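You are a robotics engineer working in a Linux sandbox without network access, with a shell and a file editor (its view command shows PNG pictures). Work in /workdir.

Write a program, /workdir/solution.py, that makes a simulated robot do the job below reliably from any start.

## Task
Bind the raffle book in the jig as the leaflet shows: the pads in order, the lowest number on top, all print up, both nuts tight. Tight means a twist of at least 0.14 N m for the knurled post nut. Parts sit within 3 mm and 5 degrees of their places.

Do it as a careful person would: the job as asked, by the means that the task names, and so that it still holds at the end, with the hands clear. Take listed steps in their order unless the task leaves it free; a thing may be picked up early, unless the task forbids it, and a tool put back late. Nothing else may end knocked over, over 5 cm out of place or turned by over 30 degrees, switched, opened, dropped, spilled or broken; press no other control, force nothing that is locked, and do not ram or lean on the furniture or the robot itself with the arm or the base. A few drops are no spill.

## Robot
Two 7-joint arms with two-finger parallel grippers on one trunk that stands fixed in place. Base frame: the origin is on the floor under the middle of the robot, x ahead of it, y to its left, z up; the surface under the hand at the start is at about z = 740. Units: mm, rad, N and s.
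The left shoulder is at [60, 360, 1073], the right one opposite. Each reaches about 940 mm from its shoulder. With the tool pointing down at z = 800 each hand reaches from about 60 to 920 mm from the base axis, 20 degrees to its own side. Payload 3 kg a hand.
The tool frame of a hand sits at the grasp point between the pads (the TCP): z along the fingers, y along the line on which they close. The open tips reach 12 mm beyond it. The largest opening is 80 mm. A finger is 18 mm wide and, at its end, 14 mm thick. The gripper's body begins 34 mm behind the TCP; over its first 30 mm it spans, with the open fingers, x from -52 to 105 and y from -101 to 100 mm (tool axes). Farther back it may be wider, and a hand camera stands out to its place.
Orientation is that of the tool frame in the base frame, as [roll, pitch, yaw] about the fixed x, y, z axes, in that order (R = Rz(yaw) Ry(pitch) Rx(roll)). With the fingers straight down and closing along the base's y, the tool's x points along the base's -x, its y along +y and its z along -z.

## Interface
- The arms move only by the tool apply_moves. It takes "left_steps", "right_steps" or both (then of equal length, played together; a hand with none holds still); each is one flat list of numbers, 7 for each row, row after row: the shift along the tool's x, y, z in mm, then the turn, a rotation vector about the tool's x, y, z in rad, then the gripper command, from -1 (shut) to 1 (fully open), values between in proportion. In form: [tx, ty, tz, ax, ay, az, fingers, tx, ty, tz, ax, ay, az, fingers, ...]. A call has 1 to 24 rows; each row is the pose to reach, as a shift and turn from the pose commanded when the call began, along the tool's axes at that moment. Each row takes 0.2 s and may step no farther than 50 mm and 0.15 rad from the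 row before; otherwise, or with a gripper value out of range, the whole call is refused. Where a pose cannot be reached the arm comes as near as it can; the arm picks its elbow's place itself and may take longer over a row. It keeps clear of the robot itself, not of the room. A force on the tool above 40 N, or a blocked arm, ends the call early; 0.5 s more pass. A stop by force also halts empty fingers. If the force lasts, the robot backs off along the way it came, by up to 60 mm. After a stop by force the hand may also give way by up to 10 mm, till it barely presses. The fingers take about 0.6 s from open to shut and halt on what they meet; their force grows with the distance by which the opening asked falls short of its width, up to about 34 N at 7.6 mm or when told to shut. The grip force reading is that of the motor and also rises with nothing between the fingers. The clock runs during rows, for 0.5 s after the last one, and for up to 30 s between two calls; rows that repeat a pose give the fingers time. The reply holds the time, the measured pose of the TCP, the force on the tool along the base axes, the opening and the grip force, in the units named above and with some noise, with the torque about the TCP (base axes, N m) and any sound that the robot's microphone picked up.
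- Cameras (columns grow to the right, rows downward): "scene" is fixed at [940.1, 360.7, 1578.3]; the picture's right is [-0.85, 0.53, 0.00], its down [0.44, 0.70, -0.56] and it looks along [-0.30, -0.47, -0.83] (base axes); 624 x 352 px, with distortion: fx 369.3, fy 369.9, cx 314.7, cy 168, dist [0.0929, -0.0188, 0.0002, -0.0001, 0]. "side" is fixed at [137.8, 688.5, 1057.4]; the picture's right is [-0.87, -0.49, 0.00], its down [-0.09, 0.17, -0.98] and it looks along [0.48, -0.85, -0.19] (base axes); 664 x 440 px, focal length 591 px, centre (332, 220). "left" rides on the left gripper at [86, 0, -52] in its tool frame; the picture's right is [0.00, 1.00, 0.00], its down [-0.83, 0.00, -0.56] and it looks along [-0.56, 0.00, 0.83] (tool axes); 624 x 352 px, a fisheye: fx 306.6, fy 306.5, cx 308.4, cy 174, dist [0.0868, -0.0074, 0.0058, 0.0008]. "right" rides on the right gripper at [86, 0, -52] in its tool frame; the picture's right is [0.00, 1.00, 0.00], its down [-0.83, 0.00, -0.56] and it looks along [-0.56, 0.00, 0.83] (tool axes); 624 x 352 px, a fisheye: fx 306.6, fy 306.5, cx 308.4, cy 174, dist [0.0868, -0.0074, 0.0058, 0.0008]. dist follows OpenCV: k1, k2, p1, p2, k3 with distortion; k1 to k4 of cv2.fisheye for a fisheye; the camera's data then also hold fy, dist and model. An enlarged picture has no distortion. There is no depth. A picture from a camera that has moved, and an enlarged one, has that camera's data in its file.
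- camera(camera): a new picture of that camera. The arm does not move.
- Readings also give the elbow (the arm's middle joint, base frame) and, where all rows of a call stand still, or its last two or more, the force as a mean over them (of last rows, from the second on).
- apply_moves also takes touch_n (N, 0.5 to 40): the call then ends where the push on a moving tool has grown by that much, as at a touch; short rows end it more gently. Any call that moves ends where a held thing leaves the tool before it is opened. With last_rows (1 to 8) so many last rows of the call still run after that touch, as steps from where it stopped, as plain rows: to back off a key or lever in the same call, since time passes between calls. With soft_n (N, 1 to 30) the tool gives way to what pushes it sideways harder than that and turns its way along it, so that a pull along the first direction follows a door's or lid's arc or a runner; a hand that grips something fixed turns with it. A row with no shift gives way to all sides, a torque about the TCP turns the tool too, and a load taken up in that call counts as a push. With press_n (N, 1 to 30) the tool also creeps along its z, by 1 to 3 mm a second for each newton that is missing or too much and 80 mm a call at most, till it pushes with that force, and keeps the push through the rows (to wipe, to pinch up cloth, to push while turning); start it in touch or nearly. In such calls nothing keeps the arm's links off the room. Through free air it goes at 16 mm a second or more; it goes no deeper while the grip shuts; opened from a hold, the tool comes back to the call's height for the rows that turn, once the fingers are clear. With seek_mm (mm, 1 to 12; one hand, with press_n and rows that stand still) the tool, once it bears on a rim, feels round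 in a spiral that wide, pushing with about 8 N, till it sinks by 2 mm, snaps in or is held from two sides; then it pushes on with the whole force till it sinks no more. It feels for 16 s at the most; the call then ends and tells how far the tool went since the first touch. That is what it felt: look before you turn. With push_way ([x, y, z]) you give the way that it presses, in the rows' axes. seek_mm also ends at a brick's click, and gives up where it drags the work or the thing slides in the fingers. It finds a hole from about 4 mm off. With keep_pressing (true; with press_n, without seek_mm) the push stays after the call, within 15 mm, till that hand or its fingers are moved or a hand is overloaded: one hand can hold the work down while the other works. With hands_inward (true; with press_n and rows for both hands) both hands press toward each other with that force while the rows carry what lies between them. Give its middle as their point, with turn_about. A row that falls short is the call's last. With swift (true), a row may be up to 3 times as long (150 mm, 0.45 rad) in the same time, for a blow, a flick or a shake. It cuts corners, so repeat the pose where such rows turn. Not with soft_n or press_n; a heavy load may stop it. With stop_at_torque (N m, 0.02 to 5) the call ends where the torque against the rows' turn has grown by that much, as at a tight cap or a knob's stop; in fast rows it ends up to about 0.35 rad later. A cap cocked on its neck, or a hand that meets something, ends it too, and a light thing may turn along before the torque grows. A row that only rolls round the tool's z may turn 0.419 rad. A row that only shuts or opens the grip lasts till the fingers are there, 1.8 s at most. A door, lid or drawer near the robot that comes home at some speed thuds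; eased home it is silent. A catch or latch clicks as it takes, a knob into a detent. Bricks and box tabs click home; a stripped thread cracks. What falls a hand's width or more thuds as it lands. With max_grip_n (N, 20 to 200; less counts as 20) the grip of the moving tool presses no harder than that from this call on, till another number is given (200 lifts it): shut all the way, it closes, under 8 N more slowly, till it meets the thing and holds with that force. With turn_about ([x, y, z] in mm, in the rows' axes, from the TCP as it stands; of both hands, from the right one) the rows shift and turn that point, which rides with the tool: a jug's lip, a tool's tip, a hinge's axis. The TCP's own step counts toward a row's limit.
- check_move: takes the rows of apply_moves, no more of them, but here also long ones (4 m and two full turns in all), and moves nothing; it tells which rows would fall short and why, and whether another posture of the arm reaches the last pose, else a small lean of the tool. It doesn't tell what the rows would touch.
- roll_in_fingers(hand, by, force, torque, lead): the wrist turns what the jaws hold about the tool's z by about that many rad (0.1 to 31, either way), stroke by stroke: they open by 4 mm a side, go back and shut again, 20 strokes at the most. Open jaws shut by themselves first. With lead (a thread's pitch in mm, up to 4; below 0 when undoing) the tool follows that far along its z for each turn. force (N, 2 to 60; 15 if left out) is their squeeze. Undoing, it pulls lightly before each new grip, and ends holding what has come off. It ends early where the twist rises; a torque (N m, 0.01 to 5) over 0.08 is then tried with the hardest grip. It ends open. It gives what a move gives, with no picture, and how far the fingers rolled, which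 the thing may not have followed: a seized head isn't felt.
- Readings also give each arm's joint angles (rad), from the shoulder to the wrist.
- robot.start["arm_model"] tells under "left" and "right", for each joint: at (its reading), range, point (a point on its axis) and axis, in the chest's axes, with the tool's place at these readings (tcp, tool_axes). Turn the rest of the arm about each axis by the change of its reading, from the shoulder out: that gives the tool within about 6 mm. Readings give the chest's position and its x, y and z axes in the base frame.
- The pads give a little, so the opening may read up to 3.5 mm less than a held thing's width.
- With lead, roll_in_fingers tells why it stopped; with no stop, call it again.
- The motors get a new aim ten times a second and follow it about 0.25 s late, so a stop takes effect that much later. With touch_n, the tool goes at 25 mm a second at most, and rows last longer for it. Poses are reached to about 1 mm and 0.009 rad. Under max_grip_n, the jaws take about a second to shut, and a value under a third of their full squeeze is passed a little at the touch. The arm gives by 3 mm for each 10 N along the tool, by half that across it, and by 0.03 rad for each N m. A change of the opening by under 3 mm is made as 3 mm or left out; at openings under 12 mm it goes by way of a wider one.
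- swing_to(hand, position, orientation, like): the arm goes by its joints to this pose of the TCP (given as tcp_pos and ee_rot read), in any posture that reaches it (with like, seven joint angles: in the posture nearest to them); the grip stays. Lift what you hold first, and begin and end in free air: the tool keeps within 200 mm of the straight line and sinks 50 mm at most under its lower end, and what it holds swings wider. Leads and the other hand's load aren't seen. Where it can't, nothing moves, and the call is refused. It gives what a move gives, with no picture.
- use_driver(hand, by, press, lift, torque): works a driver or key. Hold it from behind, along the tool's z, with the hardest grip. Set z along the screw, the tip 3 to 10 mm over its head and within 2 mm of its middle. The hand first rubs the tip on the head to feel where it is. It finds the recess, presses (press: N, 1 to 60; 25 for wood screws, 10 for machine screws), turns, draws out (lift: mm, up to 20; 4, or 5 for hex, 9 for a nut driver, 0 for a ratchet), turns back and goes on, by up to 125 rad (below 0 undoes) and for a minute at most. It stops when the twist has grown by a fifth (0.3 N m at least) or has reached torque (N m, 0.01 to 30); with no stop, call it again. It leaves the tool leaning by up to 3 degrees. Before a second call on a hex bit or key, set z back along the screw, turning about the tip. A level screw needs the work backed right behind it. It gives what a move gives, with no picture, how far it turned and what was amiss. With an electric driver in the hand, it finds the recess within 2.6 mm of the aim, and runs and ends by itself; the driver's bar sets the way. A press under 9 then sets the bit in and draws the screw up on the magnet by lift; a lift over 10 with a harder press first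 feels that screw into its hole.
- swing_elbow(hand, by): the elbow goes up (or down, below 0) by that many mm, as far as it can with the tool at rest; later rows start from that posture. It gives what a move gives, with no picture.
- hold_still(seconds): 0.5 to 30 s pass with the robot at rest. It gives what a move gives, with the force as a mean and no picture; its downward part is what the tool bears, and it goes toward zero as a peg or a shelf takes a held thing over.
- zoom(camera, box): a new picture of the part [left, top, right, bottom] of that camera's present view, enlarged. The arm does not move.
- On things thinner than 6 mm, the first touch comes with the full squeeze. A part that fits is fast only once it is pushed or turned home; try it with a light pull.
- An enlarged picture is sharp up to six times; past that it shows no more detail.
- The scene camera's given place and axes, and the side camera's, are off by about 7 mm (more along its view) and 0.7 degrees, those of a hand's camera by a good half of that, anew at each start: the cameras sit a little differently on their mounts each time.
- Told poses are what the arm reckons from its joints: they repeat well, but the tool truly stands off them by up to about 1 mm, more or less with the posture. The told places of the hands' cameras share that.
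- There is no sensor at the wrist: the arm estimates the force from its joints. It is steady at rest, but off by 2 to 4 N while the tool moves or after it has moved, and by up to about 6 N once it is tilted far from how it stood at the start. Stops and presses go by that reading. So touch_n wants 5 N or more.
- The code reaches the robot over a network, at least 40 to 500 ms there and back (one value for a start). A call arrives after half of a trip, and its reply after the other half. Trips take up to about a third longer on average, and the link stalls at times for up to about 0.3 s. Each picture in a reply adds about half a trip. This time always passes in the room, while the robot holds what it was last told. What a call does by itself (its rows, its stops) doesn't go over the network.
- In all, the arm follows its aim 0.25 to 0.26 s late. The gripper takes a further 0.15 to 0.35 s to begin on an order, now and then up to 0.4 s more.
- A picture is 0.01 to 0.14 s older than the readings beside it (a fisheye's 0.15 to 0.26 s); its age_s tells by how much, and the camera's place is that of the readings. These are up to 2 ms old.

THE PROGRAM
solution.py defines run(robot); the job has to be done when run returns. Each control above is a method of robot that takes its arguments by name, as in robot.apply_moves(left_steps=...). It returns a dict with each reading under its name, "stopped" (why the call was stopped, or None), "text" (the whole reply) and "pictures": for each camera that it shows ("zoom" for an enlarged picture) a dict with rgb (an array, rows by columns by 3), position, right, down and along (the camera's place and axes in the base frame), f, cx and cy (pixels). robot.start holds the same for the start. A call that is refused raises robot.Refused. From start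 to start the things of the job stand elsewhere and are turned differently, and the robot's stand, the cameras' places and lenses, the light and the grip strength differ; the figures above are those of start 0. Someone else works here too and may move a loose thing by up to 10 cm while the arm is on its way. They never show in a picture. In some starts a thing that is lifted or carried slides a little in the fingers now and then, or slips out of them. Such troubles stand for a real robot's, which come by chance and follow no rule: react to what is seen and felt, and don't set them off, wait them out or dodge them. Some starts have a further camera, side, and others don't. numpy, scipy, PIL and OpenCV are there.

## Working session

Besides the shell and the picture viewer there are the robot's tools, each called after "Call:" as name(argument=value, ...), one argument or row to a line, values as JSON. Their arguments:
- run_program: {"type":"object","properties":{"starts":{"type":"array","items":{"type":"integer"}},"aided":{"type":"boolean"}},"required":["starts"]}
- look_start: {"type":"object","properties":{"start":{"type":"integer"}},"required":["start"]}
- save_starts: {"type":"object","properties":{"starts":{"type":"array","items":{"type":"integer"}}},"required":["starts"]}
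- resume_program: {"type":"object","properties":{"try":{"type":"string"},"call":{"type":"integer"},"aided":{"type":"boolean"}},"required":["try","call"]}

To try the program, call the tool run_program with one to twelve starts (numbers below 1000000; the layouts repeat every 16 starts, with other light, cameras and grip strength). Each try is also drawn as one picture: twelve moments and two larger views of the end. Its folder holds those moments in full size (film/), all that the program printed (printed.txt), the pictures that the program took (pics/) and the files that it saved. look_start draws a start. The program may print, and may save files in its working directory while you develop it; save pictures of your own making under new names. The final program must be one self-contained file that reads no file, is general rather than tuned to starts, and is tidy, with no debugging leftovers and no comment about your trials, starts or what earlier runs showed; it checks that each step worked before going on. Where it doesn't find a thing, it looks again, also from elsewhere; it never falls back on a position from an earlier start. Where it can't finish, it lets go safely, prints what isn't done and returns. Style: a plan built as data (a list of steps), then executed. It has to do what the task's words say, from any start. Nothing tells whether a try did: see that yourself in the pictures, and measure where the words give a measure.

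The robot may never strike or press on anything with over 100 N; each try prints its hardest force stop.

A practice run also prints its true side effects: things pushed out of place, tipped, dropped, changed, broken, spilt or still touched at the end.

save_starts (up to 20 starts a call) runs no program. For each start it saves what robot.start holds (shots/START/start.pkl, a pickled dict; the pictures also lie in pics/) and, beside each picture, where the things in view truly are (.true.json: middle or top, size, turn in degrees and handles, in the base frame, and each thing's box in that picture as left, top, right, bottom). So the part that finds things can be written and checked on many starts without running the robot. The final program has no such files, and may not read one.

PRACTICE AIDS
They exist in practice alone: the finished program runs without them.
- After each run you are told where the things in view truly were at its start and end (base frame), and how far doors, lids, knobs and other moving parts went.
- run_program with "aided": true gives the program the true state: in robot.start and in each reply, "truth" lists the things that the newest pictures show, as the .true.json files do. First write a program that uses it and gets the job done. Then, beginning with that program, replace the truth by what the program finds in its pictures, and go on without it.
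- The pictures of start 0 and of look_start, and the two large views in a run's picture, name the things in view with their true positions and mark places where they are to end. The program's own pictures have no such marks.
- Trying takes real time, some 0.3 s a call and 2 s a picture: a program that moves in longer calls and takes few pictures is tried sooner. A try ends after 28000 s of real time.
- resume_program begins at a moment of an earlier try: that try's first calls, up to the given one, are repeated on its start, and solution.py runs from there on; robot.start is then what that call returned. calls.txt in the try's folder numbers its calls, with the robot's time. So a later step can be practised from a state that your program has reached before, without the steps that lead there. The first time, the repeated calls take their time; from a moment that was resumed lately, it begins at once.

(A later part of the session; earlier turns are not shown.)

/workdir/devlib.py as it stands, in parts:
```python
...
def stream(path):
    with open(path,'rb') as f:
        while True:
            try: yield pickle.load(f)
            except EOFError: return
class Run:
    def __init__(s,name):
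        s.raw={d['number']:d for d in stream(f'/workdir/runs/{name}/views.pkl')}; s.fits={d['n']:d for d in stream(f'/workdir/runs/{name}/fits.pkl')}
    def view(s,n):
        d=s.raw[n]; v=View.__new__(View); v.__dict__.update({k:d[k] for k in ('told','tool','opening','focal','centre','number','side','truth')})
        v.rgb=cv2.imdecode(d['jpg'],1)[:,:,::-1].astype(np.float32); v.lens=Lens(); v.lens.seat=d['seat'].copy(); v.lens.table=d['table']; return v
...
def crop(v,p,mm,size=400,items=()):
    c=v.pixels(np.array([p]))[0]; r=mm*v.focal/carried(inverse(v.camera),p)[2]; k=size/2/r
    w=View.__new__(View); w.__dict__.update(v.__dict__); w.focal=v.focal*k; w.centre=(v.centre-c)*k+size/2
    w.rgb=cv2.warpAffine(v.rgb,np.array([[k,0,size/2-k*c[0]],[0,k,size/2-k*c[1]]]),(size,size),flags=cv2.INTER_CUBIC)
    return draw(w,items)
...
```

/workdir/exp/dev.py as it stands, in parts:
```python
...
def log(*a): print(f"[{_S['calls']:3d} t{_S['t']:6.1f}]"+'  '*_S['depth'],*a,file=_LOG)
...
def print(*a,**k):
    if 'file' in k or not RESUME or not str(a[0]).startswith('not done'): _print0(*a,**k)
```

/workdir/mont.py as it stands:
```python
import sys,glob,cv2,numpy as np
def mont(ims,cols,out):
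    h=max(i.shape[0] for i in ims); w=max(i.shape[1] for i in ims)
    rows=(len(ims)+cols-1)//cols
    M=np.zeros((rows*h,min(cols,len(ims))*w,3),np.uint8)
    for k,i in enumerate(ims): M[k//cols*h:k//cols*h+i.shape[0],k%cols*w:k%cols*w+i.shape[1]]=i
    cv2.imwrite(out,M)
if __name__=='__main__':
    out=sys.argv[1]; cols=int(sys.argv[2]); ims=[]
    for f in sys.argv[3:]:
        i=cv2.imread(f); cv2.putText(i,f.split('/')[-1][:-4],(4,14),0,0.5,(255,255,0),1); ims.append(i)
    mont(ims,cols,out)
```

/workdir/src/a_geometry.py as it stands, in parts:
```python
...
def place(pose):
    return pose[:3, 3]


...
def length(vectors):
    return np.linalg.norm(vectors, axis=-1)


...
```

```bash
cd /workdir && n=$(grep "STEP 10" runs/036_start117/log.txt | sed 's/\[ *\([0-9]*\).*/\1/'); echo $n; python lg.py 036_start117 2 $n $((n+75)) | cut -c1-220; echo ...; python lg.py 036_start117 2 $((n+76)) 2000 | grep -E "~|STEP|TROUBLE|=> insp|stopped" | uniq | cut -c1-200 | head -120
```

```text
355
355 fit#134 v80 wood [604.96 -20.39 752.31] yaw -89.95 n [0.01 0.01] {outline: 0.57, screws: 0.66}
355 fit#135 v80 steel [623.47 -20.68 807.34] yaw -89.95 n [-0.28 -0.24] {outline: 0.96, holes: 0.69}
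355 => inspect [0.32 1. -0.97] yaw 0.00 n [0.25 -0.29]
355 => confirm True
355 ==== STEP 10 put a nut on the left post leaflet 876.0 table 740.2857334551727
356 . appl r 2 [623.3, -27.5, 871.6] F [1.6, 0.4, -1.9] w 79.7 stops so far: 1, the hardest at 40 N
357 . appl r 14 [479.2, -480.3, 1020.1] F [0.6, 2.0, 0.1] w 79.7 stops so far: 1, the hardest at 40 N
358 . appl l 13 [675.4, 91.8, 936.8] F [-1.3, -0.3, 0.5] w 79.9 stops so far: 1, the hardest at 40 N
359 fit#136 v81 brass [657.36 100.92 744.87] yaw -0.00 n [-0. -0.] {outline: 1.0, holes: 1.0, flanks: 1.0}
359 => find [657.36 100.92 744.87] yaw -0.00 n [0. 0.]
359 => choose_grasp right [-0. -0. 13.5] lean [0. -0. 0.] yaw 90 cost 0.0 open 34.6
360 . appl l 13 [479.3, 480.8, 1020.6] F [-0.6, -0.4, -0.3] w 79.9 stops so far: 1, the hardest at 40 N
361 . appl r 15 [622.2, 30.0, 870.9] F [0.8, 0.6, -0.7] w 79.7 stops so far: 1, the hardest at 40 N
362 . appl r 2 [623.0, 30.0, 859.7] F [0.9, 0.3, 0.7] w 79.7 stops so far: 1, the hardest at 40 N
363 fit#137 v82 wood [603.52 -24.7 758.34] yaw -89.94 n [0.01 0.02] {outline: 0.42, screws: 0.31}
363 fit#138 v82 post [605. -26.62 758.34] yaw -89.94 n [0.01 0.02] {posts: 0.79, tips: 1.0}
363 => aim_point [622.46 23.42 823.32] yaw 0.06 n [0.01 0.02]
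363 take right nut
364 . appl r 2 [622.7, 29.5, 871.0] F [0.1, 2.2, -0.7] w 34.3 stops so far: 1, the hardest at 40 N
365 . appl r 3 [657.2, 100.7, 870.6] F [-1.4, 0.7, 0.4] w 34.3 stops so far: 1, the hardest at 40 N
366 . appl r 3 [657.5, 100.7, 808.5] F [2.2, 1.6, -0.9] w 34.3 stops so far: 1, the hardest at 40 N
367 fit#139 v83 brass [656.91 99.44 740.8 ] yaw 0.00 n [0. 0.] {outline: 1.0, holes: 1.0, flanks: 1.0}
368 . appl r 3 [656.9, 99.5, 778.0] F [-0.7, 0.8, 0.1] w 34.3 stops so far: 1, the hardest at 40 N
369 . appl r 9 ~ [657.3, 98.9, 752.8] F [1.5, 0.7, 0.7] w 34.3 stops so far: 1, the hardest at 40 N
370 . appl r 2 [657.2, 99.0, 753.9] F [1.2, 0.7, 0.2] w 34.3 stops so far: 1, the hardest at 40 N
371 . appl r 2 {max_grip_n: 200.0} [657.1, 98.9, 754.7] F [1.1, 0.3, 0.6] w 18.6 g 39.8 stops so far: 1, the hardest at 40 N
372 . appl r 4 [656.6, 99.6, 774.1] F [1.1, 0.5, -2.0] w 18.6 stops so far: 1, the hardest at 40 N
373 . appl r 3 [656.5, 99.6, 854.3] F [0.8, 0.9, -0.6] w 18.6 stops so far: 1, the hardest at 40 N
374 . appl r 4 [622.3, 22.9, 854.4] F [1.2, 2.2, 0.2] w 18.6 stops so far: 1, the hardest at 40 N
375 fit#140 v84 brass [621.93 23.44 839.46] yaw -89.95 n [0. 0.] {outline: 0.88, holes: 1.0}
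375 => regard_load [0.37 -0.54 14.94] lean [0.11 -0.02 0. ] yaw 90.05
375 set_on_post put a nut on the left post
376 . appl r 2 [622.5, 23.0, 851.4] F [2.0, 0.7, 0.3] w 18.6 stops so far: 1, the hardest at 40 N
377 . appl r 15 ~ [622.7, 22.8, 841.1] F [0.8, 0.2, 0.9] w 18.6 stops so far: 1, the hardest at 40 N | stopped in row 15 TOUCH
378 fit#141 v85 brass [622.4 23.34 826.34] yaw -89.95 n [0. 0.] {outline: 0.88, holes: 1.0}
378 => regard_load [0.3 -0.54 14.76] lean [0.11 -0.02 0. ] yaw 90.05
379 . appl r 2 {max_grip_n: 200.0} [622.7, 22.9, 841.1] F [0.8, 0.5, 0.5] w 32.7 g 0.0 stops so far: 1, the hardest at 40 N
380 . appl r 3 [622.8, 23.1, 860.7] F [0.8, 1.6, -1.4] w 32.7 stops so far: 1, the hardest at 40 N
381 . appl r 2 [622.8, 23.0, 860.6] F [0.8, 1.7, -1.4] w 79.9 stops so far: 1, the hardest at 40 N
382 fit#142 v86 wood [604.59 -19.9 752.93] yaw -89.93 n [0.01 0.02] {outline: 0.35, screws: 0.0}
382 fit#143 v86 brass [630.53 59.4 770.98] yaw -89.93 n [0.01 0.02] {outline: 0.5, holes: 0.38, flanks: 0.71}
382 => inspect [-29.27 8.54 -46.92] yaw -0.00 n [-0. 0.]
382 => confirm False
383 . appl r 2 [622.9, 22.7, 870.9] F [0.0, -0.1, -1.5] w 79.9 stops so far: 1, the hardest at 40 N
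384 . appl r 15 [480.9, -480.3, 1021.1] F [1.4, 2.6, -0.6] w 79.9 stops so far: 1, the hardest at 40 N
385 . appl l 14 [643.3, 10.6, 937.4] F [-1.4, -1.6, 1.2] w 79.9 stops so far: 1, the hardest at 40 N
386 fit#144 v87 brass [542.29 7.82 742.9 ] yaw 0.00 n [0. 0.] {outline: 1.0, holes: 1.0, flanks: 1.0}
386 => find [542.29 7.82 742.9 ] yaw 0.00 n [0. 0.]
386 => choose_grasp left [-2.47 0. 15.09] lean [0. -18.33 0. ] yaw 0 cost 4.5 open 34.6
386 take left nut
387 . appl l 14 [540.9, 8.4, 871.6] F [0.2, -0.8, 0.4] w 34.8 stops so far: 1, the hardest at 40 N
388 . appl l 3 [541.1, 8.0, 807.4] F [-0.5, -0.1, 0.7] w 34.8 stops so far: 1, the hardest at 40 N
389 fit#145 v88 brass [540.26 7.07 740.46] yaw -0.00 n [0. 0.] {outline: 1.0, holes: 1.0, flanks: 1.0}
390 . appl l 3 [538.9, 6.6, 779.2] F [0.0, -0.5, 1.5] w 34.8 stops so far: 1, the hardest at 40 N
391 . appl l 9 ~ [538.5, 7.6, 754.4] F [0.5, -0.6, 0.7] w 34.8 stops so far: 1, the hardest at 40 N
392 . appl l 2 [538.3, 7.5, 755.1] F [0.6, -0.3, -0.3] w 34.8 stops so far: 1, the hardest at 40 N
393 . appl l 2 {max_grip_n: 200.0} [538.3, 7.5, 755.1] F [0.7, -0.3, -0.1] w 20.0 g 39.7 stops so far: 1, the hardest at 40 N
394 . appl l 4 [538.5, 7.2, 775.1] F [0.3, -0.5, -0.9] w 20.0 stops so far: 1, the hardest at 40 N
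395 fit#146 v89 brass [540.46 7.35 759.27] yaw -179.91 n [0. 0.] {outline: 0.97, holes: 1.0}
395 => regard_load [-1.96 -0.15 15.83] lean [0.08 -18.28 0. ] yaw -0.03
395 set_aside put a nut on the left post
395 => free_spot [460. -20. 740.29] yaw -89.91 n [0. 0.]
396 . appl l 4 [538.4, 7.4, 855.7] F [0.3, -0.4, -0.3] w 20.0 stops so far: 1, the hardest at 40 N
397 . appl l 18 [460.7, -18.4, 856.1] F [-0.4, 0.2, -0.3] w 20.0 stops so far: 1, the hardest at 40 N
398 . appl l 3 [460.5, -18.1, 777.4] F [0.1, 0.1, 0.1] w 20.0 stops so far: 1, the hardest at 40 N
399 . appl l 4 ~ [460.7, -18.3, 764.3] F [0.6, 0.2, 0.4] w 20.0 stops so far: 1, the hardest at 40 N
400 . appl l 7 ~ [460.2, -18.1, 755.3] F [0.1, -0.2, 1.7] w 20.0 stops so far: 1, the hardest at 40 N
401 . appl l 2 {max_grip_n: 200.0} [460.0, -17.7, 754.5] F [0.2, -0.8, 0.5] w 34.0 g 0.0 stops so far: 1, the hardest at 40 N
402 . appl l 3 [460.2, -18.0, 774.6] F [0.3, -1.1, -1.1] w 34.0 stops so far: 1, the hardest at 40 N
403 . appl l 4 [460.2, -17.8, 870.8] F [0.5, -0.1, 0.7] w 34.0 stops so far: 1, the hardest at 40 N
404 . appl l 16 [480.7, 479.9, 1021.1] F [-0.1, -1.3, -0.3] w 34.0 stops so far: 1, the hardest at 40 N
405 . appl r 14 [492.0, 7.6, 933.4] F [0.1, 0.4, -0.7] w 79.9 stops so far: 1, the hardest at 40 N
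406 fit#147 v90 brass [460.73 -20.64 741.6 ] yaw -0.00 n [0. 0.] {outline: 1.0, holes: 1.0}
406 => find [460.73 -20.64 741.6 ] yaw -0.00 n [0. 0.]
406 => choose_grasp right [-0. -0. 13.5] lean [0. -0. 0.] yaw 90 cost 0.0 open 34.6
407 . appl r 14 [622.9, 29.5, 871.2] F [0.1, 0.8, -1.0] w 79.9 stops so far: 1, the hardest at 40 N
408 . appl r 2 [622.7, 29.8, 860.2] F [0.9, 1.0, 1.3] w 79.9 stops so far: 1, the hardest at 40 N
409 fit#148 v91 wood [604.51 -17.27 755.2 ] yaw -89.94 n [0.01 0.02] {outline: 0.41, screws: 0.0}
409 fit#149 v91 post [605.61 -17.15 755.2 ] yaw -89.94 n [0.01 0.02] {posts: 0.5, tips: 0.45}
409 => aim_point [623.07 32.88 820.18] yaw 0.06 n [0.01 0.02]
409 take right nut
410 . appl r 2 [622.7, 29.5, 871.4] F [0.0, 2.2, -2.4] w 34.3 stops so far: 1, the hardest at 40 N
411 . appl r 6 [461.2, -19.9, 871.3] F [0.6, 1.2, -0.8] w 34.3 stops so far: 1, the hardest at 40 N
412 . appl r 3 [460.5, -20.7, 805.4] F [-0.4, 0.8, 1.4] w 34.3 stops so far: 1, the hardest at 40 N
413 fit#150 v92 brass [460.08 -21.49 740.68] yaw 0.00 n [0. 0.] {outline: 1.0, holes: 1.0, flanks: 1.0}
414 . appl r 3 [460.1, -21.9, 778.2] F [1.8, 1.2, 0.1] w 34.3 stops so far: 1, the hardest at 40 N
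415 . appl r 9 ~ [459.8, -21.2, 752.6] F [1.4, 2.2, 2.3] w 34.3 stops so far: 1, the hardest at 40 N
416 . appl r 2 [459.5, -21.1, 753.9] F [1.5, 2.1, 1.1] w 34.3 stops so far: 1, the hardest at 40 N
417 . appl r 2 {max_grip_n: 200.0} [459.5, -21.1, 753.8] F [1.6, 2.0, 1.3] w 20.0 g 40.1 stops so far: 1, the hardest at 40 N
418 . appl r 4 [460.1, -21.0, 774.0] F [0.1, 0.7, -2.8] w 20.0 stops so far: 1, the hardest at 40 N
419 . appl r 3 [460.5, -21.4, 853.4] F [0.5, 1.4, -2.4] w 20.0 stops so far: 1, the hardest at 40 N
420 . appl r 6 [621.8, 33.0, 853.2] F [0.3, 0.0, -0.6] w 20.0 stops so far: 1, the hardest at 40 N
421 fit#151 v93 brass [621.51 32.6 839.59] yaw -89.78 n [0. 0.] {outline: 0.88, holes: 1.0}
421 => regard_load [0.29 0.4 13.61] lean [0. -0.03 0. ] yaw 90.22
421 set_on_post put a nut on the left post
422 . appl r 2 [623.5, 33.5, 847.1] F [-0.6, 0.6, -1.0] w 20.0 stops so far: 1, the hardest at 40 N
423 . appl r 15 ~ [623.4, 33.8, 839.9] F [0.7, -0.2, 0.7] w 20.0 stops so far: 1, the hardest at 40 N | stopped in row 11 TOUCH
424 . appl r 2 {press_n: 8.0, seek_mm: 4} [622.1, 29.2, 830.6] F [0.5, -0.4, 1.5] w 20.0 the right tool went since the first touch: [-1.5, -4.7, -8.8] | stops so far: 1, the hardest at 40 N | stopped in row 2 (right hand
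425 fit#152 v94 brass [621.59 28.8 817.38] yaw -89.78 n [0. 0.] {outline: 0.82, holes: 1.0}
425 => regard_load [0.51 0.4 13.22] lean [0. -0.03 0. ] yaw 90.22
426 . appl r 2 {max_grip_n: 200.0} [622.1, 29.2, 830.6] F [0.5, -0.6, 0.3] w 34.0 g 0.1 stops so far: 1, the hardest at 40 N
427 . appl r 3 [622.2, 29.1, 850.0] F [1.8, 1.0, -2.4] w 34.0 stops so far: 1, the hardest at 40 N
428 . appl r 2 [622.5, 28.6, 861.0] F [0.7, 2.1, -0.9] w 34.0 stops so far: 1, the hardest at 40 N
429 . appl r 2 [622.4, 29.2, 860.2] F [0.7, 0.8, -0.4] w 79.7 stops so far: 1, the hardest at 40 N
430 fit#153 v95 wood [606.26 -9.47 746.67] yaw -89.58 n [0.01 0.01] {outline: 0.8, screws: 0.0}
430 fit#154 v95 brass [621.8 28.79 817.75] yaw -89.58 n [0.01 0.01] {outline: 0.95, holes: 1.0, flanks: 0.86}
430 => inspect [11.87 -1.69 6.09] yaw 0.00 n [-0. -0.]
430 => confirm False
...
437 => inspect [0.16 -0.36 -0.23] yaw 0.00 n [0. -0.]
437 ==== STEP 11 tighten the left nut leaflet 876.0 table 740.2857334551727
441 => inspect [-0.06 -0.29 3.61] yaw 0.00 n [-0. 0.]
443 . appl l 8 ~ [623.1, 29.9, 844.2] F [-0.2, 0.0, 1.2] w 29.7 stops so far: 1, the hardest at 40 N | stopped in row 5 TOUCH
443 TROUBLE the fingers met something beside the nut
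447 => inspect [0.01 -0.93 3.86] yaw 0.00 n [-0. -0.]
449 . appl l 9 ~ [622.6, 29.3, 844.3] F [-0.2, -0.1, 1.6] w 30.5 stops so far: 1, the hardest at 40 N | stopped in row 6 TOUCH
449 TROUBLE the fingers met something beside the nut
454 => inspect [-0.21 -0.1 3.91] yaw -0.00 n [0. -0.]
457 . appl l 9 ~ [623.2, 29.4, 844.3] F [-0.8, -0.3, 2.5] w 30.0 stops so far: 1, the hardest at 40 N | stopped in row 5 TOUCH
457 TROUBLE the fingers met something beside the nut
461 => inspect [0.41 -0.83 3.97] yaw 0.00 n [0. -0.]
463 . appl l 8 ~ [622.6, 29.5, 844.3] F [0.0, 0.3, 1.8] w 29.7 stops so far: 1, the hardest at 40 N | stopped in row 5 TOUCH
463 TROUBLE the fingers met something beside the nut
467 => inspect [-0.04 -0.32 3.67] yaw -0.00 n [-0. -0.]
469 . appl l 9 ~ [622.6, 30.5, 844.2] F [-1.0, -0.7, 1.4] w 30.0 stops so far: 1, the hardest at 40 N | stopped in row 6 TOUCH
469 TROUBLE the fingers met something beside the nut
473 => inspect [0. -0.89 3.81] yaw 0.00 n [-0. -0.]
475 . appl l 8 ~ [622.9, 30.4, 844.5] F [-0.7, -0.7, 1.9] w 29.7 stops so far: 1, the hardest at 40 N | stopped in row 5 TOUCH
475 TROUBLE the fingers met something beside the nut
480 => inspect [-0.23 -0.15 4.01] yaw 0.00 n [0. -0.]
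483 . appl l 9 ~ [623.6, 30.4, 844.1] F [-0.9, 0.0, 0.6] w 30.0 stops so far: 1, the hardest at 40 N | stopped in row 5 TOUCH
483 TROUBLE the fingers met something beside the nut
487 => inspect [0.46 -0.85 3.97] yaw -0.00 n [-0. -0.]
489 . appl l 9 ~ [621.6, 29.9, 844.4] F [0.5, -0.4, 1.2] w 29.7 stops so far: 1, the hardest at 40 N | stopped in row 5 TOUCH
489 TROUBLE the fingers met something beside the nut
493 => inspect [-0.1 -0.38 3.76] yaw 0.00 n [-0. 0.]
495 . appl l 9 ~ [623.2, 30.2, 844.2] F [0.0, -0.3, 0.8] w 30.2 stops so far: 1, the hardest at 40 N | stopped in row 5 TOUCH
495 TROUBLE the fingers met something beside the nut
499 => inspect [0.03 -1.06 3.97] yaw 0.00 n [-0. 0.]
501 . appl l 9 ~ [621.9, 29.6, 844.2] F [-1.0, 0.2, 1.7] w 29.7 stops so far: 1, the hardest at 40 N | stopped in row 5 TOUCH
501 TROUBLE the fingers met something beside the nut
506 => inspect [-0.18 -0.14 3.99] yaw -0.00 n [0. -0.]
509 . appl l 8 ~ [623.8, 29.9, 842.5] F [-0.5, 0.4, 0.8] w 30.5 stops so far: 1, the hardest at 40 N | stopped in row 6 TOUCH
509 TROUBLE the fingers met something beside the nut
513 => inspect [0.49 -0.96 4.1 ] yaw 0.00 n [0. -0.]
515 . appl l 9 ~ [622.3, 29.8, 843.9] F [0.1, 0.2, 1.1] w 29.7 stops so far: 1, the hardest at 40 N | stopped in row 5 TOUCH
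515 TROUBLE the fingers met something beside the nut
519 => inspect [-0.11 -0.41 3.78] yaw 0.00 n [-0. 0.]
521 . appl l 8 ~ [622.9, 30.4, 841.8] F [0.3, 0.5, 0.8] w 29.7 stops so far: 1, the hardest at 40 N | stopped in row 6 TOUCH
521 TROUBLE the fingers met something beside the nut
525 => inspect [-0.01 -1.04 3.87] yaw -0.00 n [-0. -0.]
527 . appl l 9 ~ [623.3, 29.5, 840.5] F [-0.9, -0.7, 1.5] w 30.5 stops so far: 1, the hardest at 40 N | stopped in row 7 TOUCH
527 TROUBLE the fingers met something beside the nut
532 => inspect [-0.29 -0.14 4.03] yaw -0.00 n [0. -0.]
535 . appl l 9 ~ [622.2, 30.5, 826.7] F [-0.3, -1.2, 1.3] w 30.2 stops so far: 1, the hardest at 40 N
608 => inspect [0.11 0.05 -1.08] yaw 0.00 n [-0. -0.]
608 ==== STEP 12 put a nut on the right post leaflet 876.0 table 740.2857334551727
690 TROUBLE the nut no longer lies where it was seen
770 . appl l 9 ~ [589.8, -2.0, 825.0] F [-0.6, 0.0, 1.7] w 34.8 stops so far: 1, the hardest at 40 N
774 TROUBLE the nut does not sit in the fingers as expected
779 . appl l 4 ~ [459.7, -20.1, 763.0] F [-0.3, -0.4, 1.1] w 18.6 stops so far: 1, the hardest at 40 N
780 . appl l 8 ~ [459.7, -20.0, 758.6] F [-0.2, 0.3, 2.0] w 18.6 stops so far: 1, the hardest at 40 N | stopped in row 6 TOUCH
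796 . appl r 7 ~ [478.6, -2.3, 768.7] F [0.1, 2.0, 2.1] w 0.0 stops so far: 1, the hardest at 40 N
809 . appl r 9 ~ [431.7, -50.8, 752.9] F [1.3, 0.8, 0.9] w 34.8 stops so far: 1, the hardest at 40 N
812 . appl r 4 [431.6, -51.7, 774.7] F [1.5, 1.6, -1.1] w 0.0 stops so far: 1, the hardest at 40 N | stopped in row 4 (right hand): the held thing left the tool
812 TROUBLE the part slipped out of the fingers
826 . appl r 9 ~ [431.4, -50.0, 752.7] F [2.3, 1.0, 0.8] w 34.8 stops so far: 1, the hardest at 40 N
834 . appl r 15 ~ [622.7, -70.8, 830.8] F [0.8, 1.9, 3.1] w 18.9 stops so far: 1, the hardest at 40 N
840 => inspect [0.79 -0.33 -0.15] yaw -0.00 n [-0. -0.]
840 ==== STEP 13 tighten the right nut leaflet 876.0 table 740.2857334551727
844 => inspect [0.8 -0.43 3.96] yaw 0.00 n [-0. -0.]
846 . appl r 9 ~ [621.6, -70.7, 827.6] F [0.2, 0.9, 1.9] w 30.0 stops so far: 1, the hardest at 40 N
925 => inspect [0.6 -0.5 -1.58] yaw 0.00 n [-0. -0.]
925 ==== STEP 14 make sure that the left nut is still tight leaflet 876.0 table 740.2857334551727
930 => inspect [0.22 0.52 -1.63] yaw 0.00 n [0. -0.]
932 . appl l 9 ~ [623.4, 29.7, 827.6] F [-0.1, -1.0, 2.2] w 30.0 stops so far: 1, the hardest at 40 N
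949 => inspect [0.5 -0.17 -0.86] yaw 0.00 n [0. -0.]
```

```bash
cd /workdir && cat > touches.py <<'E'
import re,sys,glob,collections,numpy as np
rows=[];tot=collections.Counter()
for f in sorted(sum((glob.glob(f'runs/{p}*/log.txt') for p in sys.argv[1:]),[])):
    prev={};ctx=''
    for l in open(f):
        m=re.match(r'\[ *(\d+) t *[\d.]+\] *(take|tighten|set_aside|slide_down_posts|set_on_post|lower_between_fences|dislodge|press_home)\b',l)
        if m: ctx=m[2]
        m=re.match(r'\[ *(\d+) t.*?\. appl (\w) (\d+) (\{.*?\})? *(\[.*?\]) F (\[.*?\])',l)
        if not m: continue
        p=np.array(eval(m[5]))
        if m[4] and 'touch_n' in m[4]:
            tot[ctx]+=1
            s=re.search(r'stopped in row (\d+)',l)
            if s: rows.append((ctx,f.split('/')[1],m[1],m[2],int(s[1]),int(m[3]),round(float(np.linalg.norm(p-prev[m[2]])),1),p[2],m[6]))
        prev[m[2]]=p
print(tot)
for r in sorted(rows):
    if r[4]<r[5]-1: print(*r)
print(collections.Counter(r[0] for r in rows if r[4]>=r[5]-1))
E
python touches.py 021 036 | awk '!/set_on_post 036_start119/' | cut -c1-150
```

```text
Counter({'slide_down_posts': 579, 'take': 314, 'set_on_post': 85, 'tighten': 80, 'set_aside': 68, 'lower_between_fences': 48, 'dislodge': 2, 'press_ho
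press_home 021_start101 275 r 9 12 13.6 842.7 [-0.4, 0.5, 1.9]
set_aside 021_start100 234 l 4 8 0.1 760.8 [1.2, -2.2, 0.3]
set_aside 036_start117 780 l 6 8 4.4 758.6 [-0.2, 0.3, 2.0]
set_aside 036_start118 270 l 4 8 1.8 761.1 [-0.2, 0.4, 1.2]
set_on_post 036_start117 423 r 11 15 7.2 839.9 [0.7, -0.2, 0.7]
slide_down_posts 021_start104 265 r 7 10 6.9 835.9 [0.7, 0.0, 1.2]
slide_down_posts 021_start107 298 r 8 10 5.9 837.4 [1.8, -0.8, 0.5]
slide_down_posts 036_start116 343 r 8 10 5.7 837.7 [-1.3, -0.2, 0.1]
tighten 036_start117 443 l 5 8 7.2 844.2 [-0.2, 0.0, 1.2]
tighten 036_start117 449 l 6 9 7.3 844.3 [-0.2, -0.1, 1.6]
tighten 036_start117 457 l 5 9 7.4 844.3 [-0.8, -0.3, 2.5]
tighten 036_start117 463 l 5 8 6.9 844.3 [0.0, 0.3, 1.8]
tighten 036_start117 469 l 6 9 7.7 844.2 [-1.0, -0.7, 1.4]
tighten 036_start117 475 l 5 8 6.5 844.5 [-0.7, -0.7, 1.9]
tighten 036_start117 483 l 5 9 7.4 844.1 [-0.9, 0.0, 0.6]
tighten 036_start117 489 l 5 9 7.7 844.4 [0.5, -0.4, 1.2]
tighten 036_start117 495 l 5 9 7.9 844.2 [0.0, -0.3, 0.8]
tighten 036_start117 501 l 5 9 7.3 844.2 [-1.0, 0.2, 1.7]
tighten 036_start117 509 l 6 8 8.8 842.5 [-0.5, 0.4, 0.8]
tighten 036_start117 515 l 5 9 8.0 843.9 [0.1, 0.2, 1.1]
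tighten 036_start117 521 l 6 8 9.5 841.8 [0.3, 0.5, 0.8]
tighten 036_start117 527 l 7 9 11.0 840.5 [-0.9, -0.7, 1.5]
Counter({'set_aside': 18, 'take': 10, 'set_on_post': 3})
```

```bash
cd /workdir && cat > jigfits.py <<'E'
from devlib import *
import sys,glob,re
for f in sorted(sum((glob.glob(f'runs/{p}*/log.txt') for p in sys.argv[1:]),[])):
    name=f.split('/')[1]; fits=list(stream(f.replace('log.txt','fits.pkl')))
    d=np.array([np.r_[place(x['pose'])-place(x['guess']),x['support'].get('outline',0),x['support'].get('screws',0)] for x in fits if x['edges'][0][1]['colour']=='wood' and len(x['views'])==1])
    n=length(d[:,:3]); print(name,len(d),'median',np.median(n).round(2),'p75',np.percentile(n,75).round(2),'worst',np.sort(n)[-6:].round(1))
E
python jigfits.py 021 036
```

```text
021_start100 28 median 0.29 p75 0.37 worst [0.4 0.4 0.5 0.6 1.  1.1]
021_start101 20 median 0.65 p75 0.88 worst [0.9 0.9 0.9 0.9 1.  1. ]
021_start102 28 median 0.55 p75 0.72 worst [0.8 0.8 0.8 0.8 0.9 0.9]
021_start103 30 median 0.41 p75 0.55 worst [0.6 0.6 0.6 0.7 1.5 5.8]
021_start104 30 median 0.57 p75 0.85 worst [1.4 1.7 1.8 2.  2.1 3.3]
021_start105 28 median 0.39 p75 0.51 worst [0.5 0.6 0.6 0.7 0.8 0.8]
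021_start106 28 median 0.39 p75 0.6 worst [0.6 0.8 1.  1.  1.1 1.1]
021_start107 31 median 0.4 p75 0.46 worst [0.5 0.5 0.6 0.6 0.7 0.8]
021_start108 28 median 0.32 p75 0.44 worst [0.4 0.5 0.5 0.6 0.6 0.7]
021_start109 28 median 0.43 p75 0.85 worst [0.9 0.9 1.  1.  1.2 1.2]
021_start110 29 median 0.78 p75 1.08 worst [1.2 1.2 1.2 1.3 1.4 1.4]
021_start111 29 median 0.27 p75 0.5 worst [0.5 0.5 0.5 0.6 0.6 0.7]
036_start112 29 median 0.51 p75 0.65 worst [0.7 0.7 0.7 0.8 0.9 1.2]
036_start113 28 median 0.33 p75 0.48 worst [0.5 0.6 0.6 0.6 0.7 0.7]
036_start114 28 median 0.67 p75 0.78 worst [0.8 0.8 0.8 1.1 1.1 1.3]
036_start115 28 median 0.43 p75 0.54 worst [0.6 0.6 0.6 0.7 0.7 0.8]
036_start116 28 median 0.4 p75 0.47 worst [0.5 0.5 0.5 0.6 0.7 0.8]
036_start117 47 median 0.39 p75 0.55 worst [ 0.6  0.7  1.1  4.   7.3 12.4]
036_start118 29 median 0.46 p75 0.51 worst [0.5 0.6 0.8 0.9 0.9 1.1]
036_start119 34 median 0.35 p75 0.4 worst [0.4 0.5 0.5 0.5 0.9 6.5]
036_start120 28 median 0.49 p75 0.68 worst [0.8 0.8 0.8 0.9 1.  1.6]
036_start121 30 median 0.42 p75 0.56 worst [0.6 0.6 0.7 0.7 0.8 0.9]
036_start122 29 median 0.38 p75 0.44 worst [0.5 0.6 0.7 0.8 0.9 1.4]
036_start123 28 median 0.46 p75 0.54 worst [0.6 0.6 0.6 0.7 0.8 0.8]
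```

```bash
cd /workdir && grep -E "fit#" runs/036_start117/log.txt | grep -E "^\[(382|441|532|608) " | cut -c1-150; python - <<'E'
from devlib import *
R=Run('036_start117')
ns=[min(n for n,d in R.raw.items() if d['call']>=c) for c in (382,434,441,532,608)]
ims=[]
for n in ns:
    im=crop(R.view(n),np.array([615,15,815.]),55,400); cv2.putText(im,f"v{n}",(5,20),0,.6,(0,255,255),2); ims.append(im)
mont(ims,5,'v/a.png')
E
```

```text
[382 t 651.5]       fit#142 v86 wood [604.59 -19.9  752.93] yaw -89.93 n [0.01 0.02] {'outline': 0.35, 'screws': 0.0}
[382 t 651.5]       fit#143 v86 brass [630.53  59.4  770.98] yaw -89.93 n [0.01 0.02] {'outline': 0.5, 'holes': 0.38, 'flanks': 0.71}
[441 t 754.6]     fit#158 v98 wood [604.83 -20.15 752.24] yaw -89.95 n [0.03 0.03] {'outline': 0.71, 'screws': 0.58}
[441 t 754.6]     fit#159 v98 brass [622.04  29.96 816.82] yaw -89.95 n [0.03 0.03] {'outline': 1.0, 'holes': 1.0, 'flanks': 0.86}
[532 t 924.6]     fit#186 v112 wood [605.05 -20.37 752.32] yaw -89.87 n [0.04 0.01] {'outline': 0.6, 'screws': 0.59}
[532 t 924.6]     fit#187 v112 brass [622.35  29.97 817.33] yaw -89.87 n [0.04 0.01] {'outline': 0.95, 'holes': 1.0, 'flanks': 0.86}
[608 t1059.1]     fit#188 v113 wood [604.82 -20.04 751.98] yaw -90.01 n [0.03 0.02] {'outline': 0.42, 'screws': 0.41}
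[608 t1059.1]     fit#189 v113 brass [622.41  29.87 811.88] yaw -90.01 n [0.03 0.02] {'outline': 0.95, 'holes': 0.56, 'flanks': 0.93}
```

View /workdir/v/a.png

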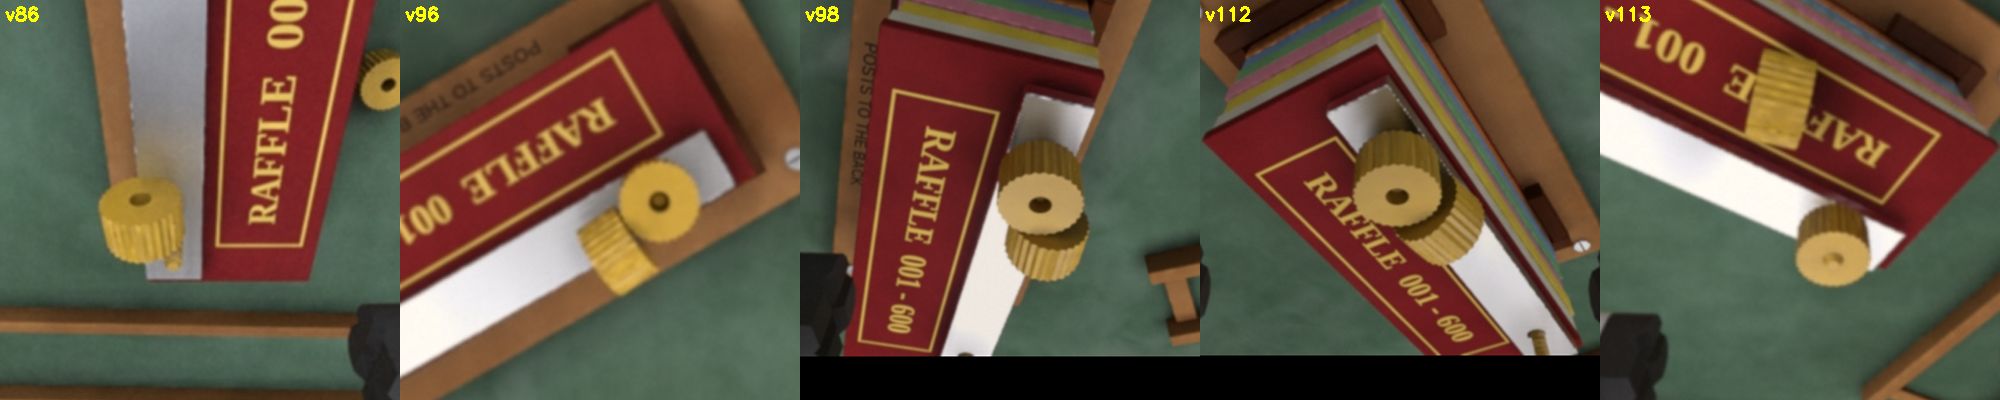

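```bash
cd /workdir && for r in 036_start117 036_start119; do n=$(grep -m1 "stops so far" runs/$r/log.txt | sed 's/\[ *\([0-9]*\).*/\1/'); echo "== $r $n"; python lg.py $r 3 $((n-8)) $((n+5)) | sed 's/stops so far: 1, the hardest at 40 N/S1/' | cut -c1-330; done; echo; n=$(grep -m1 "TROUBLE the fingers met" runs/036_start118/log.txt | sed 's/\[ *\([0-9]*\).*/\1/'); python lg.py 036_start118 2 $((n-14)) $((n+16)) | cut -c1-200
```

```text
== 036_start117 251
243 . appl r 9 [603.7, -28.3, 870.8] F [1.3, 1.2, 0.7] w 79.9
244 . appl r 2 [603.5, -27.7, 860.6] F [0.9, 1.0, 1.8] w 79.9
245 fit#82 v57 wood [604.79 -20.43 752.65] yaw -89.99 n [0.01 0.01] {outline: 0.86, screws: 0.84}
245 fit#83 v57 post [605.08 -20.95 752.65] yaw -90.01 n [0.01 0.01] {posts: 0.96, tips: 1.0}
245 => aim_point [605.08 -20.95 788.65] yaw -90.01 n [0.01 0.01]
245 take right yellow pad
246 . appl r 2 [603.5, -27.9, 871.2] F [0.2, 2.0, -2.2] w 67.8
247 . appl r 5 [458.9, -27.1, 871.4] F [0.8, 1.2, -0.5] w 67.8
248 . appl r 3 [458.4, -26.6, 803.1] F [1.0, 1.5, 0.6] w 67.8
249 fit#84 v58 yellow [459.46 -19.22 739.53] yaw -90.04 n [0.02 -0.14] {outline: 1.0, holes: 1.0}
250 . appl r 3 [458.8, -27.3, 776.6] F [1.0, 0.4, 1.1] w 67.8
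251 . appl r 9 ~ [459.3, -27.2, 752.2] F [1.5, 1.4, 0.6] w 67.8 S1 | stopped in row 9 (right hand): the force on the tool passed its limit at 40 N (the readings are from after the stop)
252 . appl r 2 [459.2, -27.2, 753.4] F [1.3, 0.8, -0.2] w 67.8 S1
253 . appl r 2 {max_grip_n: 200.0} [459.2, -27.3, 753.3] F [1.5, 0.8, 0.3] w 54.0 g 39.8 S1
254 . appl r 4 [459.6, -27.6, 772.9] F [1.5, -0.5, -2.2] w 54.0 S1
255 . appl r 4 [459.3, -27.4, 853.6] F [1.2, 1.2, -2.5] w 54.0 S1
256 . appl r 5 [604.6, -28.9, 853.7] F [0.6, 1.4, -1.3] w 54.0 S1
256 regard_load
== 036_start119 725
717 . appl r 3 [622.6, -69.9, 846.2] F [0.0, 0.8, -1.7] w 19.1
717 regard_load
718 fit#245 v163 brass [622.37 -69.86 834.14] yaw -105.31 n [-0.14 -0.08] {outline: 0.88, holes: 1.0}
718 => regard_load [0.16 -0.2 12.06] lean [0.02 0.14 0. ] yaw 30.00
718 TROUBLE the nut does not go on its post
718 TROUBLE the nut does not go on its post
718 let_go put a nut on the left post
719 . appl r 2 {max_grip_n: 200.0} [622.5, -69.9, 846.1] F [-0.2, 0.3, -1.7] w 19.1 g 24.3
719 set_aside put a nut on the left post
719 free_spot put a nut on the left post
719 => free_spot [450. -120. 740.29] yaw -45.01 n [0. 0.]
720 . appl r 2 [622.4, -70.2, 852.7] F [0.8, 0.5, -2.3] w 19.1
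721 . appl r 13 [449.6, -120.5, 852.0] F [2.1, 0.6, 0.1] w 19.1
722 . appl r 3 [449.9, -120.5, 774.3] F [2.4, 2.3, 0.3] w 19.1
723 . appl r 4 ~ [450.2, -120.2, 761.0] F [1.5, -0.2, 1.0] w 19.1
724 . appl r 7 ~ [450.4, -120.4, 752.4] F [0.7, -1.3, 4.4] w 19.1
725 . appl r 2 {max_grip_n: 200.0} [449.9, -120.2, 752.2] F [1.1, 0.9, 1.0] w 32.9 g 0.0 S1 | stopped in row 1 (right hand): the force on the tool passed its limit at 40 N (the readings are from after
726 . appl r 3 [450.0, -120.6, 771.9] F [2.1, 0.8, -1.4] w 32.9 S1
727 . appl r 6 [449.9, -119.9, 872.0] F [0.3, 1.2, -0.2] w 32.9 S1
727 bring put a nut on the left post
727 find nut
728 . appl r 21 [451.6, -77.2, 934.2] F [0.8, 0.8, -1.1] w 79.6 S1
729 fit#246 v164 brass [450.37 -120.31 739.51] yaw 0.00 n [0. -0.] {outline: 1.0, holes: 1.0}
729 => find [450.37 -120.31 739.51] yaw 0.00 n [0. 0.]
729 choose_grasp put a nut on the left post
729 => choose_grasp right [-0. -0. 13.5] lean [0. -0. 0.] yaw 75 cost 0.0 open 34.6
729 aim_point right put a nut on the left post
730 . appl r 10 [623.1, -70.7, 871.5] F [0.6, 1.1, 0.5] w 79.6 S1

236 . appl r 4 ~ [654.2, -179.8, 800.5] F [0.2, 0.3, 1.4] w 54.1
237 . appl r 2 {max_grip_n: 200.0} [654.2, -179.8, 800.5] F [0.2, 0.3, 1.2] w 68.1 g 0.1
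241 fit#131 v58 wood [655.18 -170.89 752.93] yaw -90.14 n [-0.01 0.01] {outline: 0.86, screws: 0.73}
241 fit#132 v58 yellow [654.65 -171.74 787.78] yaw -90.36 n [-0.14 0.07] {outline: 0.97, holes: 0.75}
241 => inspect [0.85 -0.52 -1.16] yaw -0.22 n [-0.06 -0.13]
241 => confirm True
241 ==== STEP 7 thread the white pad on the posts leaflet 930.0 table 740.2984607789678
245 fit#133 v59 white [860.78 93.19 751.75] yaw 88.06 n [-0.64 0.18] {outline: 1.0, holes: 0.5}
245 fit#134 v59 white [860.79 93.19 751.75] yaw -91.94 n [-0.62 0.19] {outline: 1.0, holes: 1.0}
245 => find [860.79 93.19 751.75] yaw -91.94 n [0. 0.]
245 => choose_grasp left [-25.64 -2.31 10.26] lean [12.89 -9.17 0. ] yaw -1 cost 18.3 open 68
245 take left white pad
248 fit#135 v60 white [860.32 93.31 750.32] yaw -91.96 n [0.02 0.07] {outline: 1.0, holes: 1.0}
250 . appl l 9 ~ [858.7, 118.7, 763.5] F [-2.3, 1.5, 1.8] w 68.1 stopped in row 9 TOUCH
250 TROUBLE the fingers met something beside the white pad
250 TROUBLE the fingers met something beside the white pad
250 let_go thread the white pad on the posts
253 fit#136 v61 white [859.72 92.83 751.14] yaw 88.01 n [-0.74 0.02] {outline: 1.0, holes: 0.47}
253 fit#137 v61 white [859.71 92.83 751.18] yaw -91.99 n [-0.7 -0. ] {outline: 0.99, holes: 0.97}
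253 => find [859.71 92.83 751.18] yaw -91.99 n [0. 0.]
253 => choose_grasp left [-29.42 -1.74 9.85] lean [10.31 -32.09 0. ] yaw 177 cost 23.3 open 68
253 take left white pad
257 fit#138 v62 white [859.76 92.92 750.74] yaw -91.87 n [-0.4 0.13] {outline: 1.0, holes: 1.0}
259 . appl l 9 ~ [858.6, 122.9, 762.6] F [-2.0, 0.1, 0.6] w 68.1 stopped in row 9 TOUCH
261 . appl l 2 {max_grip_n: 200.0} [859.2, 122.1, 763.8] F [-0.9, -0.1, 1.8] w 54.9 g 39.8
263 fit#139 v63 white [859.84 92.72 770.06] yaw -91.81 n [-0.21 0.1 ] {outline: 0.91, holes: 1.0}
263 => regard_load [-29.12 -1.52 13.2 ] lean [10.16 -32.05 0. ] yaw 176.55
263 set_aside thread the white pad on the posts
263 => free_spot [510. -170. 740.3] yaw -61.54 n [0. 0.]
```

```bash
cd /workdir && n=$(grep -m1 "STEP 8" runs/036_start112/log.txt | sed 's/\[ *\([0-9]*\).*/\1/'); m=$(grep -m1 "STEP 9" runs/036_start112/log.txt | sed 's/\[ *\([0-9]*\).*/\1/');  python lg.py 036_start112 1 $n $m | cut -c1-200
```

```text
276 fit#67 v64 wood [605.28 -120.3 752.9 ] yaw -90.07 n [-0.01 0.01] {outline: 0.86, screws: 0.62}
276 fit#68 v64 white [605.78 -121.02 796.02] yaw -90.13 n [-0.16 0.35] {outline: 0.98, holes: 0.75}
276 => inspect [0.72 0.51 -0.88] yaw -0.06 n [-0.34 -0.15]
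276 => confirm True
276 ==== STEP 8 thread the cover on the posts leaflet 876.0 table 740.8159599421535
282 fit#69 v66 red [690.12 -352.53 751.64] yaw -79.02 n [0.71 0.13] {outline: 0.98, holes: 0.97}
282 => find [690.12 -352.53 751.64] yaw -79.02 n [0. 0.]
282 => choose_grasp right [8. -0. 12.8] lean [0. 0. 0.] yaw 180 cost 0.0 open 69
285 fit#70 v67 wood [604.5 -119.8 752.6] yaw -90.00 n [0.05 0.02] {outline: 0.87, screws: 0.67}
285 fit#71 v67 post [604.71 -120.09 752.6 ] yaw -89.90 n [0.05 0.01] {posts: 1.0, tips: 1.0}
285 => aim_point [604.75 -120.08 804.6 ] yaw -89.90 n [0.05 0.01]
285 take right cover
289 fit#72 v68 red [689.9 -352.42 751.53] yaw -79.07 n [-0.21 -0.34] {outline: 0.99, holes: 0.94}
296 . appl r 8 [604.9, -128.0, 853.9] F [0.1, -0.4, -1.3] w 0.0 stopped in row 8 (right hand): the held thing left the tool
296 TROUBLE the part slipped out of the fingers
296 let_go thread the cover on the posts
303 fit#73 v70 red [575.73 -121.52 818.25] yaw 90.44 n [-50.86 -0.19] {outline: 0.54, holes: 0.5}
317 fit#74 v76 red [604.63 -120.41 803.03] yaw -89.80 n [1.04 0.36] {outline: 0.82, holes: 0.41}
323 fit#75 v78 red [604.71 -120.85 803.11] yaw -89.73 n [-0.13 -0.9 ] {outline: 0.96, holes: 0.34}
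323 fit#76 v78 red [604.71 -120.85 803.11] yaw -89.73 n [-0.14 -0.9 ] {outline: 0.96, holes: 0.34}
323 fit#77 v78 red [604.71 -120.85 803.11] yaw -89.73 n [-0.12 -0.91] {outline: 0.95, holes: 0.34}
323 fit#78 v78 red [604.71 -120.85 803.11] yaw -89.73 n [-0.12 -0.91] {outline: 0.95, holes: 0.34}
360 fit#79 v92 red [604.98 -120.37 803.56] yaw -89.69 n [0.21 0.16] {outline: 0.98, holes: 0.34}
360 fit#80 v92 red [604.98 -120.37 803.57] yaw -89.69 n [0.2 0.16] {outline: 0.98, holes: 0.34}
360 fit#81 v92 red [604.98 -120.37 803.56] yaw -89.69 n [0.21 0.16] {outline: 0.98, holes: 0.34}
360 fit#82 v92 red [604.98 -120.37 803.56] yaw -89.69 n [0.21 0.17] {outline: 0.98, holes: 0.34}
360 fit#83 v92 red [604.98 -120.37 803.57] yaw -89.69 n [0.2 0.17] {outline: 0.98, holes: 0.34}
360 fit#84 v92 red [604.98 -120.37 803.57] yaw -89.69 n [0.2 0.17] {outline: 0.98, holes: 0.34}
366 TROUBLE the cover is nowhere to be seen
366 TROUBLE the cover is nowhere to be seen
366 let_go thread the cover on the posts
369 fit#85 v96 red [605. -120.45 803.82] yaw -89.66 n [0.44 0.05] {outline: 0.91, holes: 0.31}
369 fit#86 v96 red [631.22 -150.85 792.03] yaw -90.58 n [56.73 0.36] {outline: 0.33, holes: 0.41}
369 fit#87 v96 red [604.98 -120.71 803.84] yaw -89.66 n [0.23 -0.62] {outline: 0.88, holes: 0.31}
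371 fit#88 v97 red [604.96 -120.61 803.84] yaw -89.64 n [0.2 -0.22] {outline: 0.93, holes: 0.41}
371 fit#89 v97 red [604.96 -120.61 803.84] yaw -89.64 n [0.21 -0.22] {outline: 0.93, holes: 0.41}
371 fit#90 v97 red [604.96 -120.61 803.84] yaw -89.64 n [0.21 -0.23] {outline: 0.93, holes: 0.41}
371 fit#91 v97 red [604.96 -120.61 803.84] yaw -89.64 n [0.21 -0.22] {outline: 0.93, holes: 0.41}
371 fit#92 v97 red [604.96 -120.61 803.84] yaw -89.64 n [0.19 -0.22] {outline: 0.93, holes: 0.41}
371 fit#93 v97 red [604.96 -120.61 803.84] yaw -89.64 n [0.2 -0.23] {outline: 0.93, holes: 0.41}
391 fit#94 v105 red [604.91 -120.39 803.8 ] yaw -89.72 n [-0.11 -0.69] {outline: 0.93, holes: 0.38}
391 fit#95 v105 red [604.92 -120.4 803.79] yaw -89.72 n [-0.13 -0.72] {outline: 0.93, holes: 0.34}
391 fit#96 v105 red [604.91 -120.4 803.79] yaw -89.72 n [-0.1 -0.71] {outline: 0.93, holes: 0.34}
391 fit#97 v105 red [604.91 -120.43 803.77] yaw -89.72 n [-0.05 -0.77] {outline: 0.92, holes: 0.31}
391 fit#98 v105 red [604.91 -120.35 803.82] yaw -89.70 n [-0.18 -0.59] {outline: 0.94, holes: 0.34}
415 fit#99 v114 red [605. -120.41 803.58] yaw -89.79 n [0.15 -0.31] {outline: 0.99, holes: 0.31}
415 fit#100 v114 red [605. -120.41 803.59] yaw -89.79 n [0.16 -0.3 ] {outline: 0.99, holes: 0.31}
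415 fit#101 v114 red [605. -120.41 803.59] yaw -89.79 n [0.18 -0.3 ] {outline: 0.99, holes: 0.31}
415 fit#102 v114 red [605. -120.41 803.59] yaw -89.79 n [0.18 -0.3 ] {outline: 0.99, holes: 0.31}
419 fit#103 v116 red [605.06 -120.58 803.82] yaw -89.71 n [0.48 -0.38] {outline: 0.99, holes: 0.38}
419 fit#104 v116 red [605.06 -120.58 803.82] yaw -89.71 n [0.48 -0.39] {outline: 0.99, holes: 0.38}
419 fit#105 v116 red [605.06 -120.58 803.82] yaw -89.71 n [0.5 -0.38] {outline: 0.99, holes: 0.38}
419 fit#106 v116 red [605.06 -120.58 803.82] yaw -89.71 n [0.5 -0.39] {outline: 0.99, holes: 0.38}
421 fit#107 v117 red [604.86 -120.27 803.41] yaw -89.69 n [0.03 -0.28] {outline: 0.95, holes: 0.5}
421 fit#108 v117 red [604.86 -120.29 803.41] yaw -89.68 n [0.07 -0.29] {outline: 0.94, holes: 0.5}
421 fit#109 v117 red [604.86 -120.27 803.41] yaw -89.69 n [0.04 -0.28] {outline: 0.95, holes: 0.5}
421 fit#110 v117 red [604.86 -120.28 803.42] yaw -89.68 n [0.06 -0.29] {outline: 0.94, holes: 0.5}
421 fit#111 v117 red [604.86 -120.27 803.41] yaw -89.69 n [0.03 -0.28] {outline: 0.95, holes: 0.5}
421 fit#112 v117 red [604.86 -120.29 803.41] yaw -89.68 n [0.06 -0.29] {outline: 0.94, holes: 0.5}
421 fit#113 v117 red [604.88 -120.28 803.34] yaw -89.67 n [0.07 -0.34] {outline: 0.96, holes: 0.47}
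421 => find [604.86 -120.27 803.41] yaw -89.69 n [0. 0.]
421 press_home thread the cover on the posts
425 fit#114 v118 wood [604.27 -119.53 752.98] yaw -89.98 n [0.05 0.02] {outline: 0.76, screws: 0.64}
425 fit#115 v118 red [604.62 -120.23 803.65] yaw -89.75 n [0.07 -0.29] {outline: 0.98, holes: 0.38}
425 => inspect [0.72 0.31 -1.33] yaw 0.23 n [0.31 0.03]
425 => confirm True
425 ==== STEP 9 thread the clamp strip on the posts leaflet 876.0 table 740.8159599421535
```

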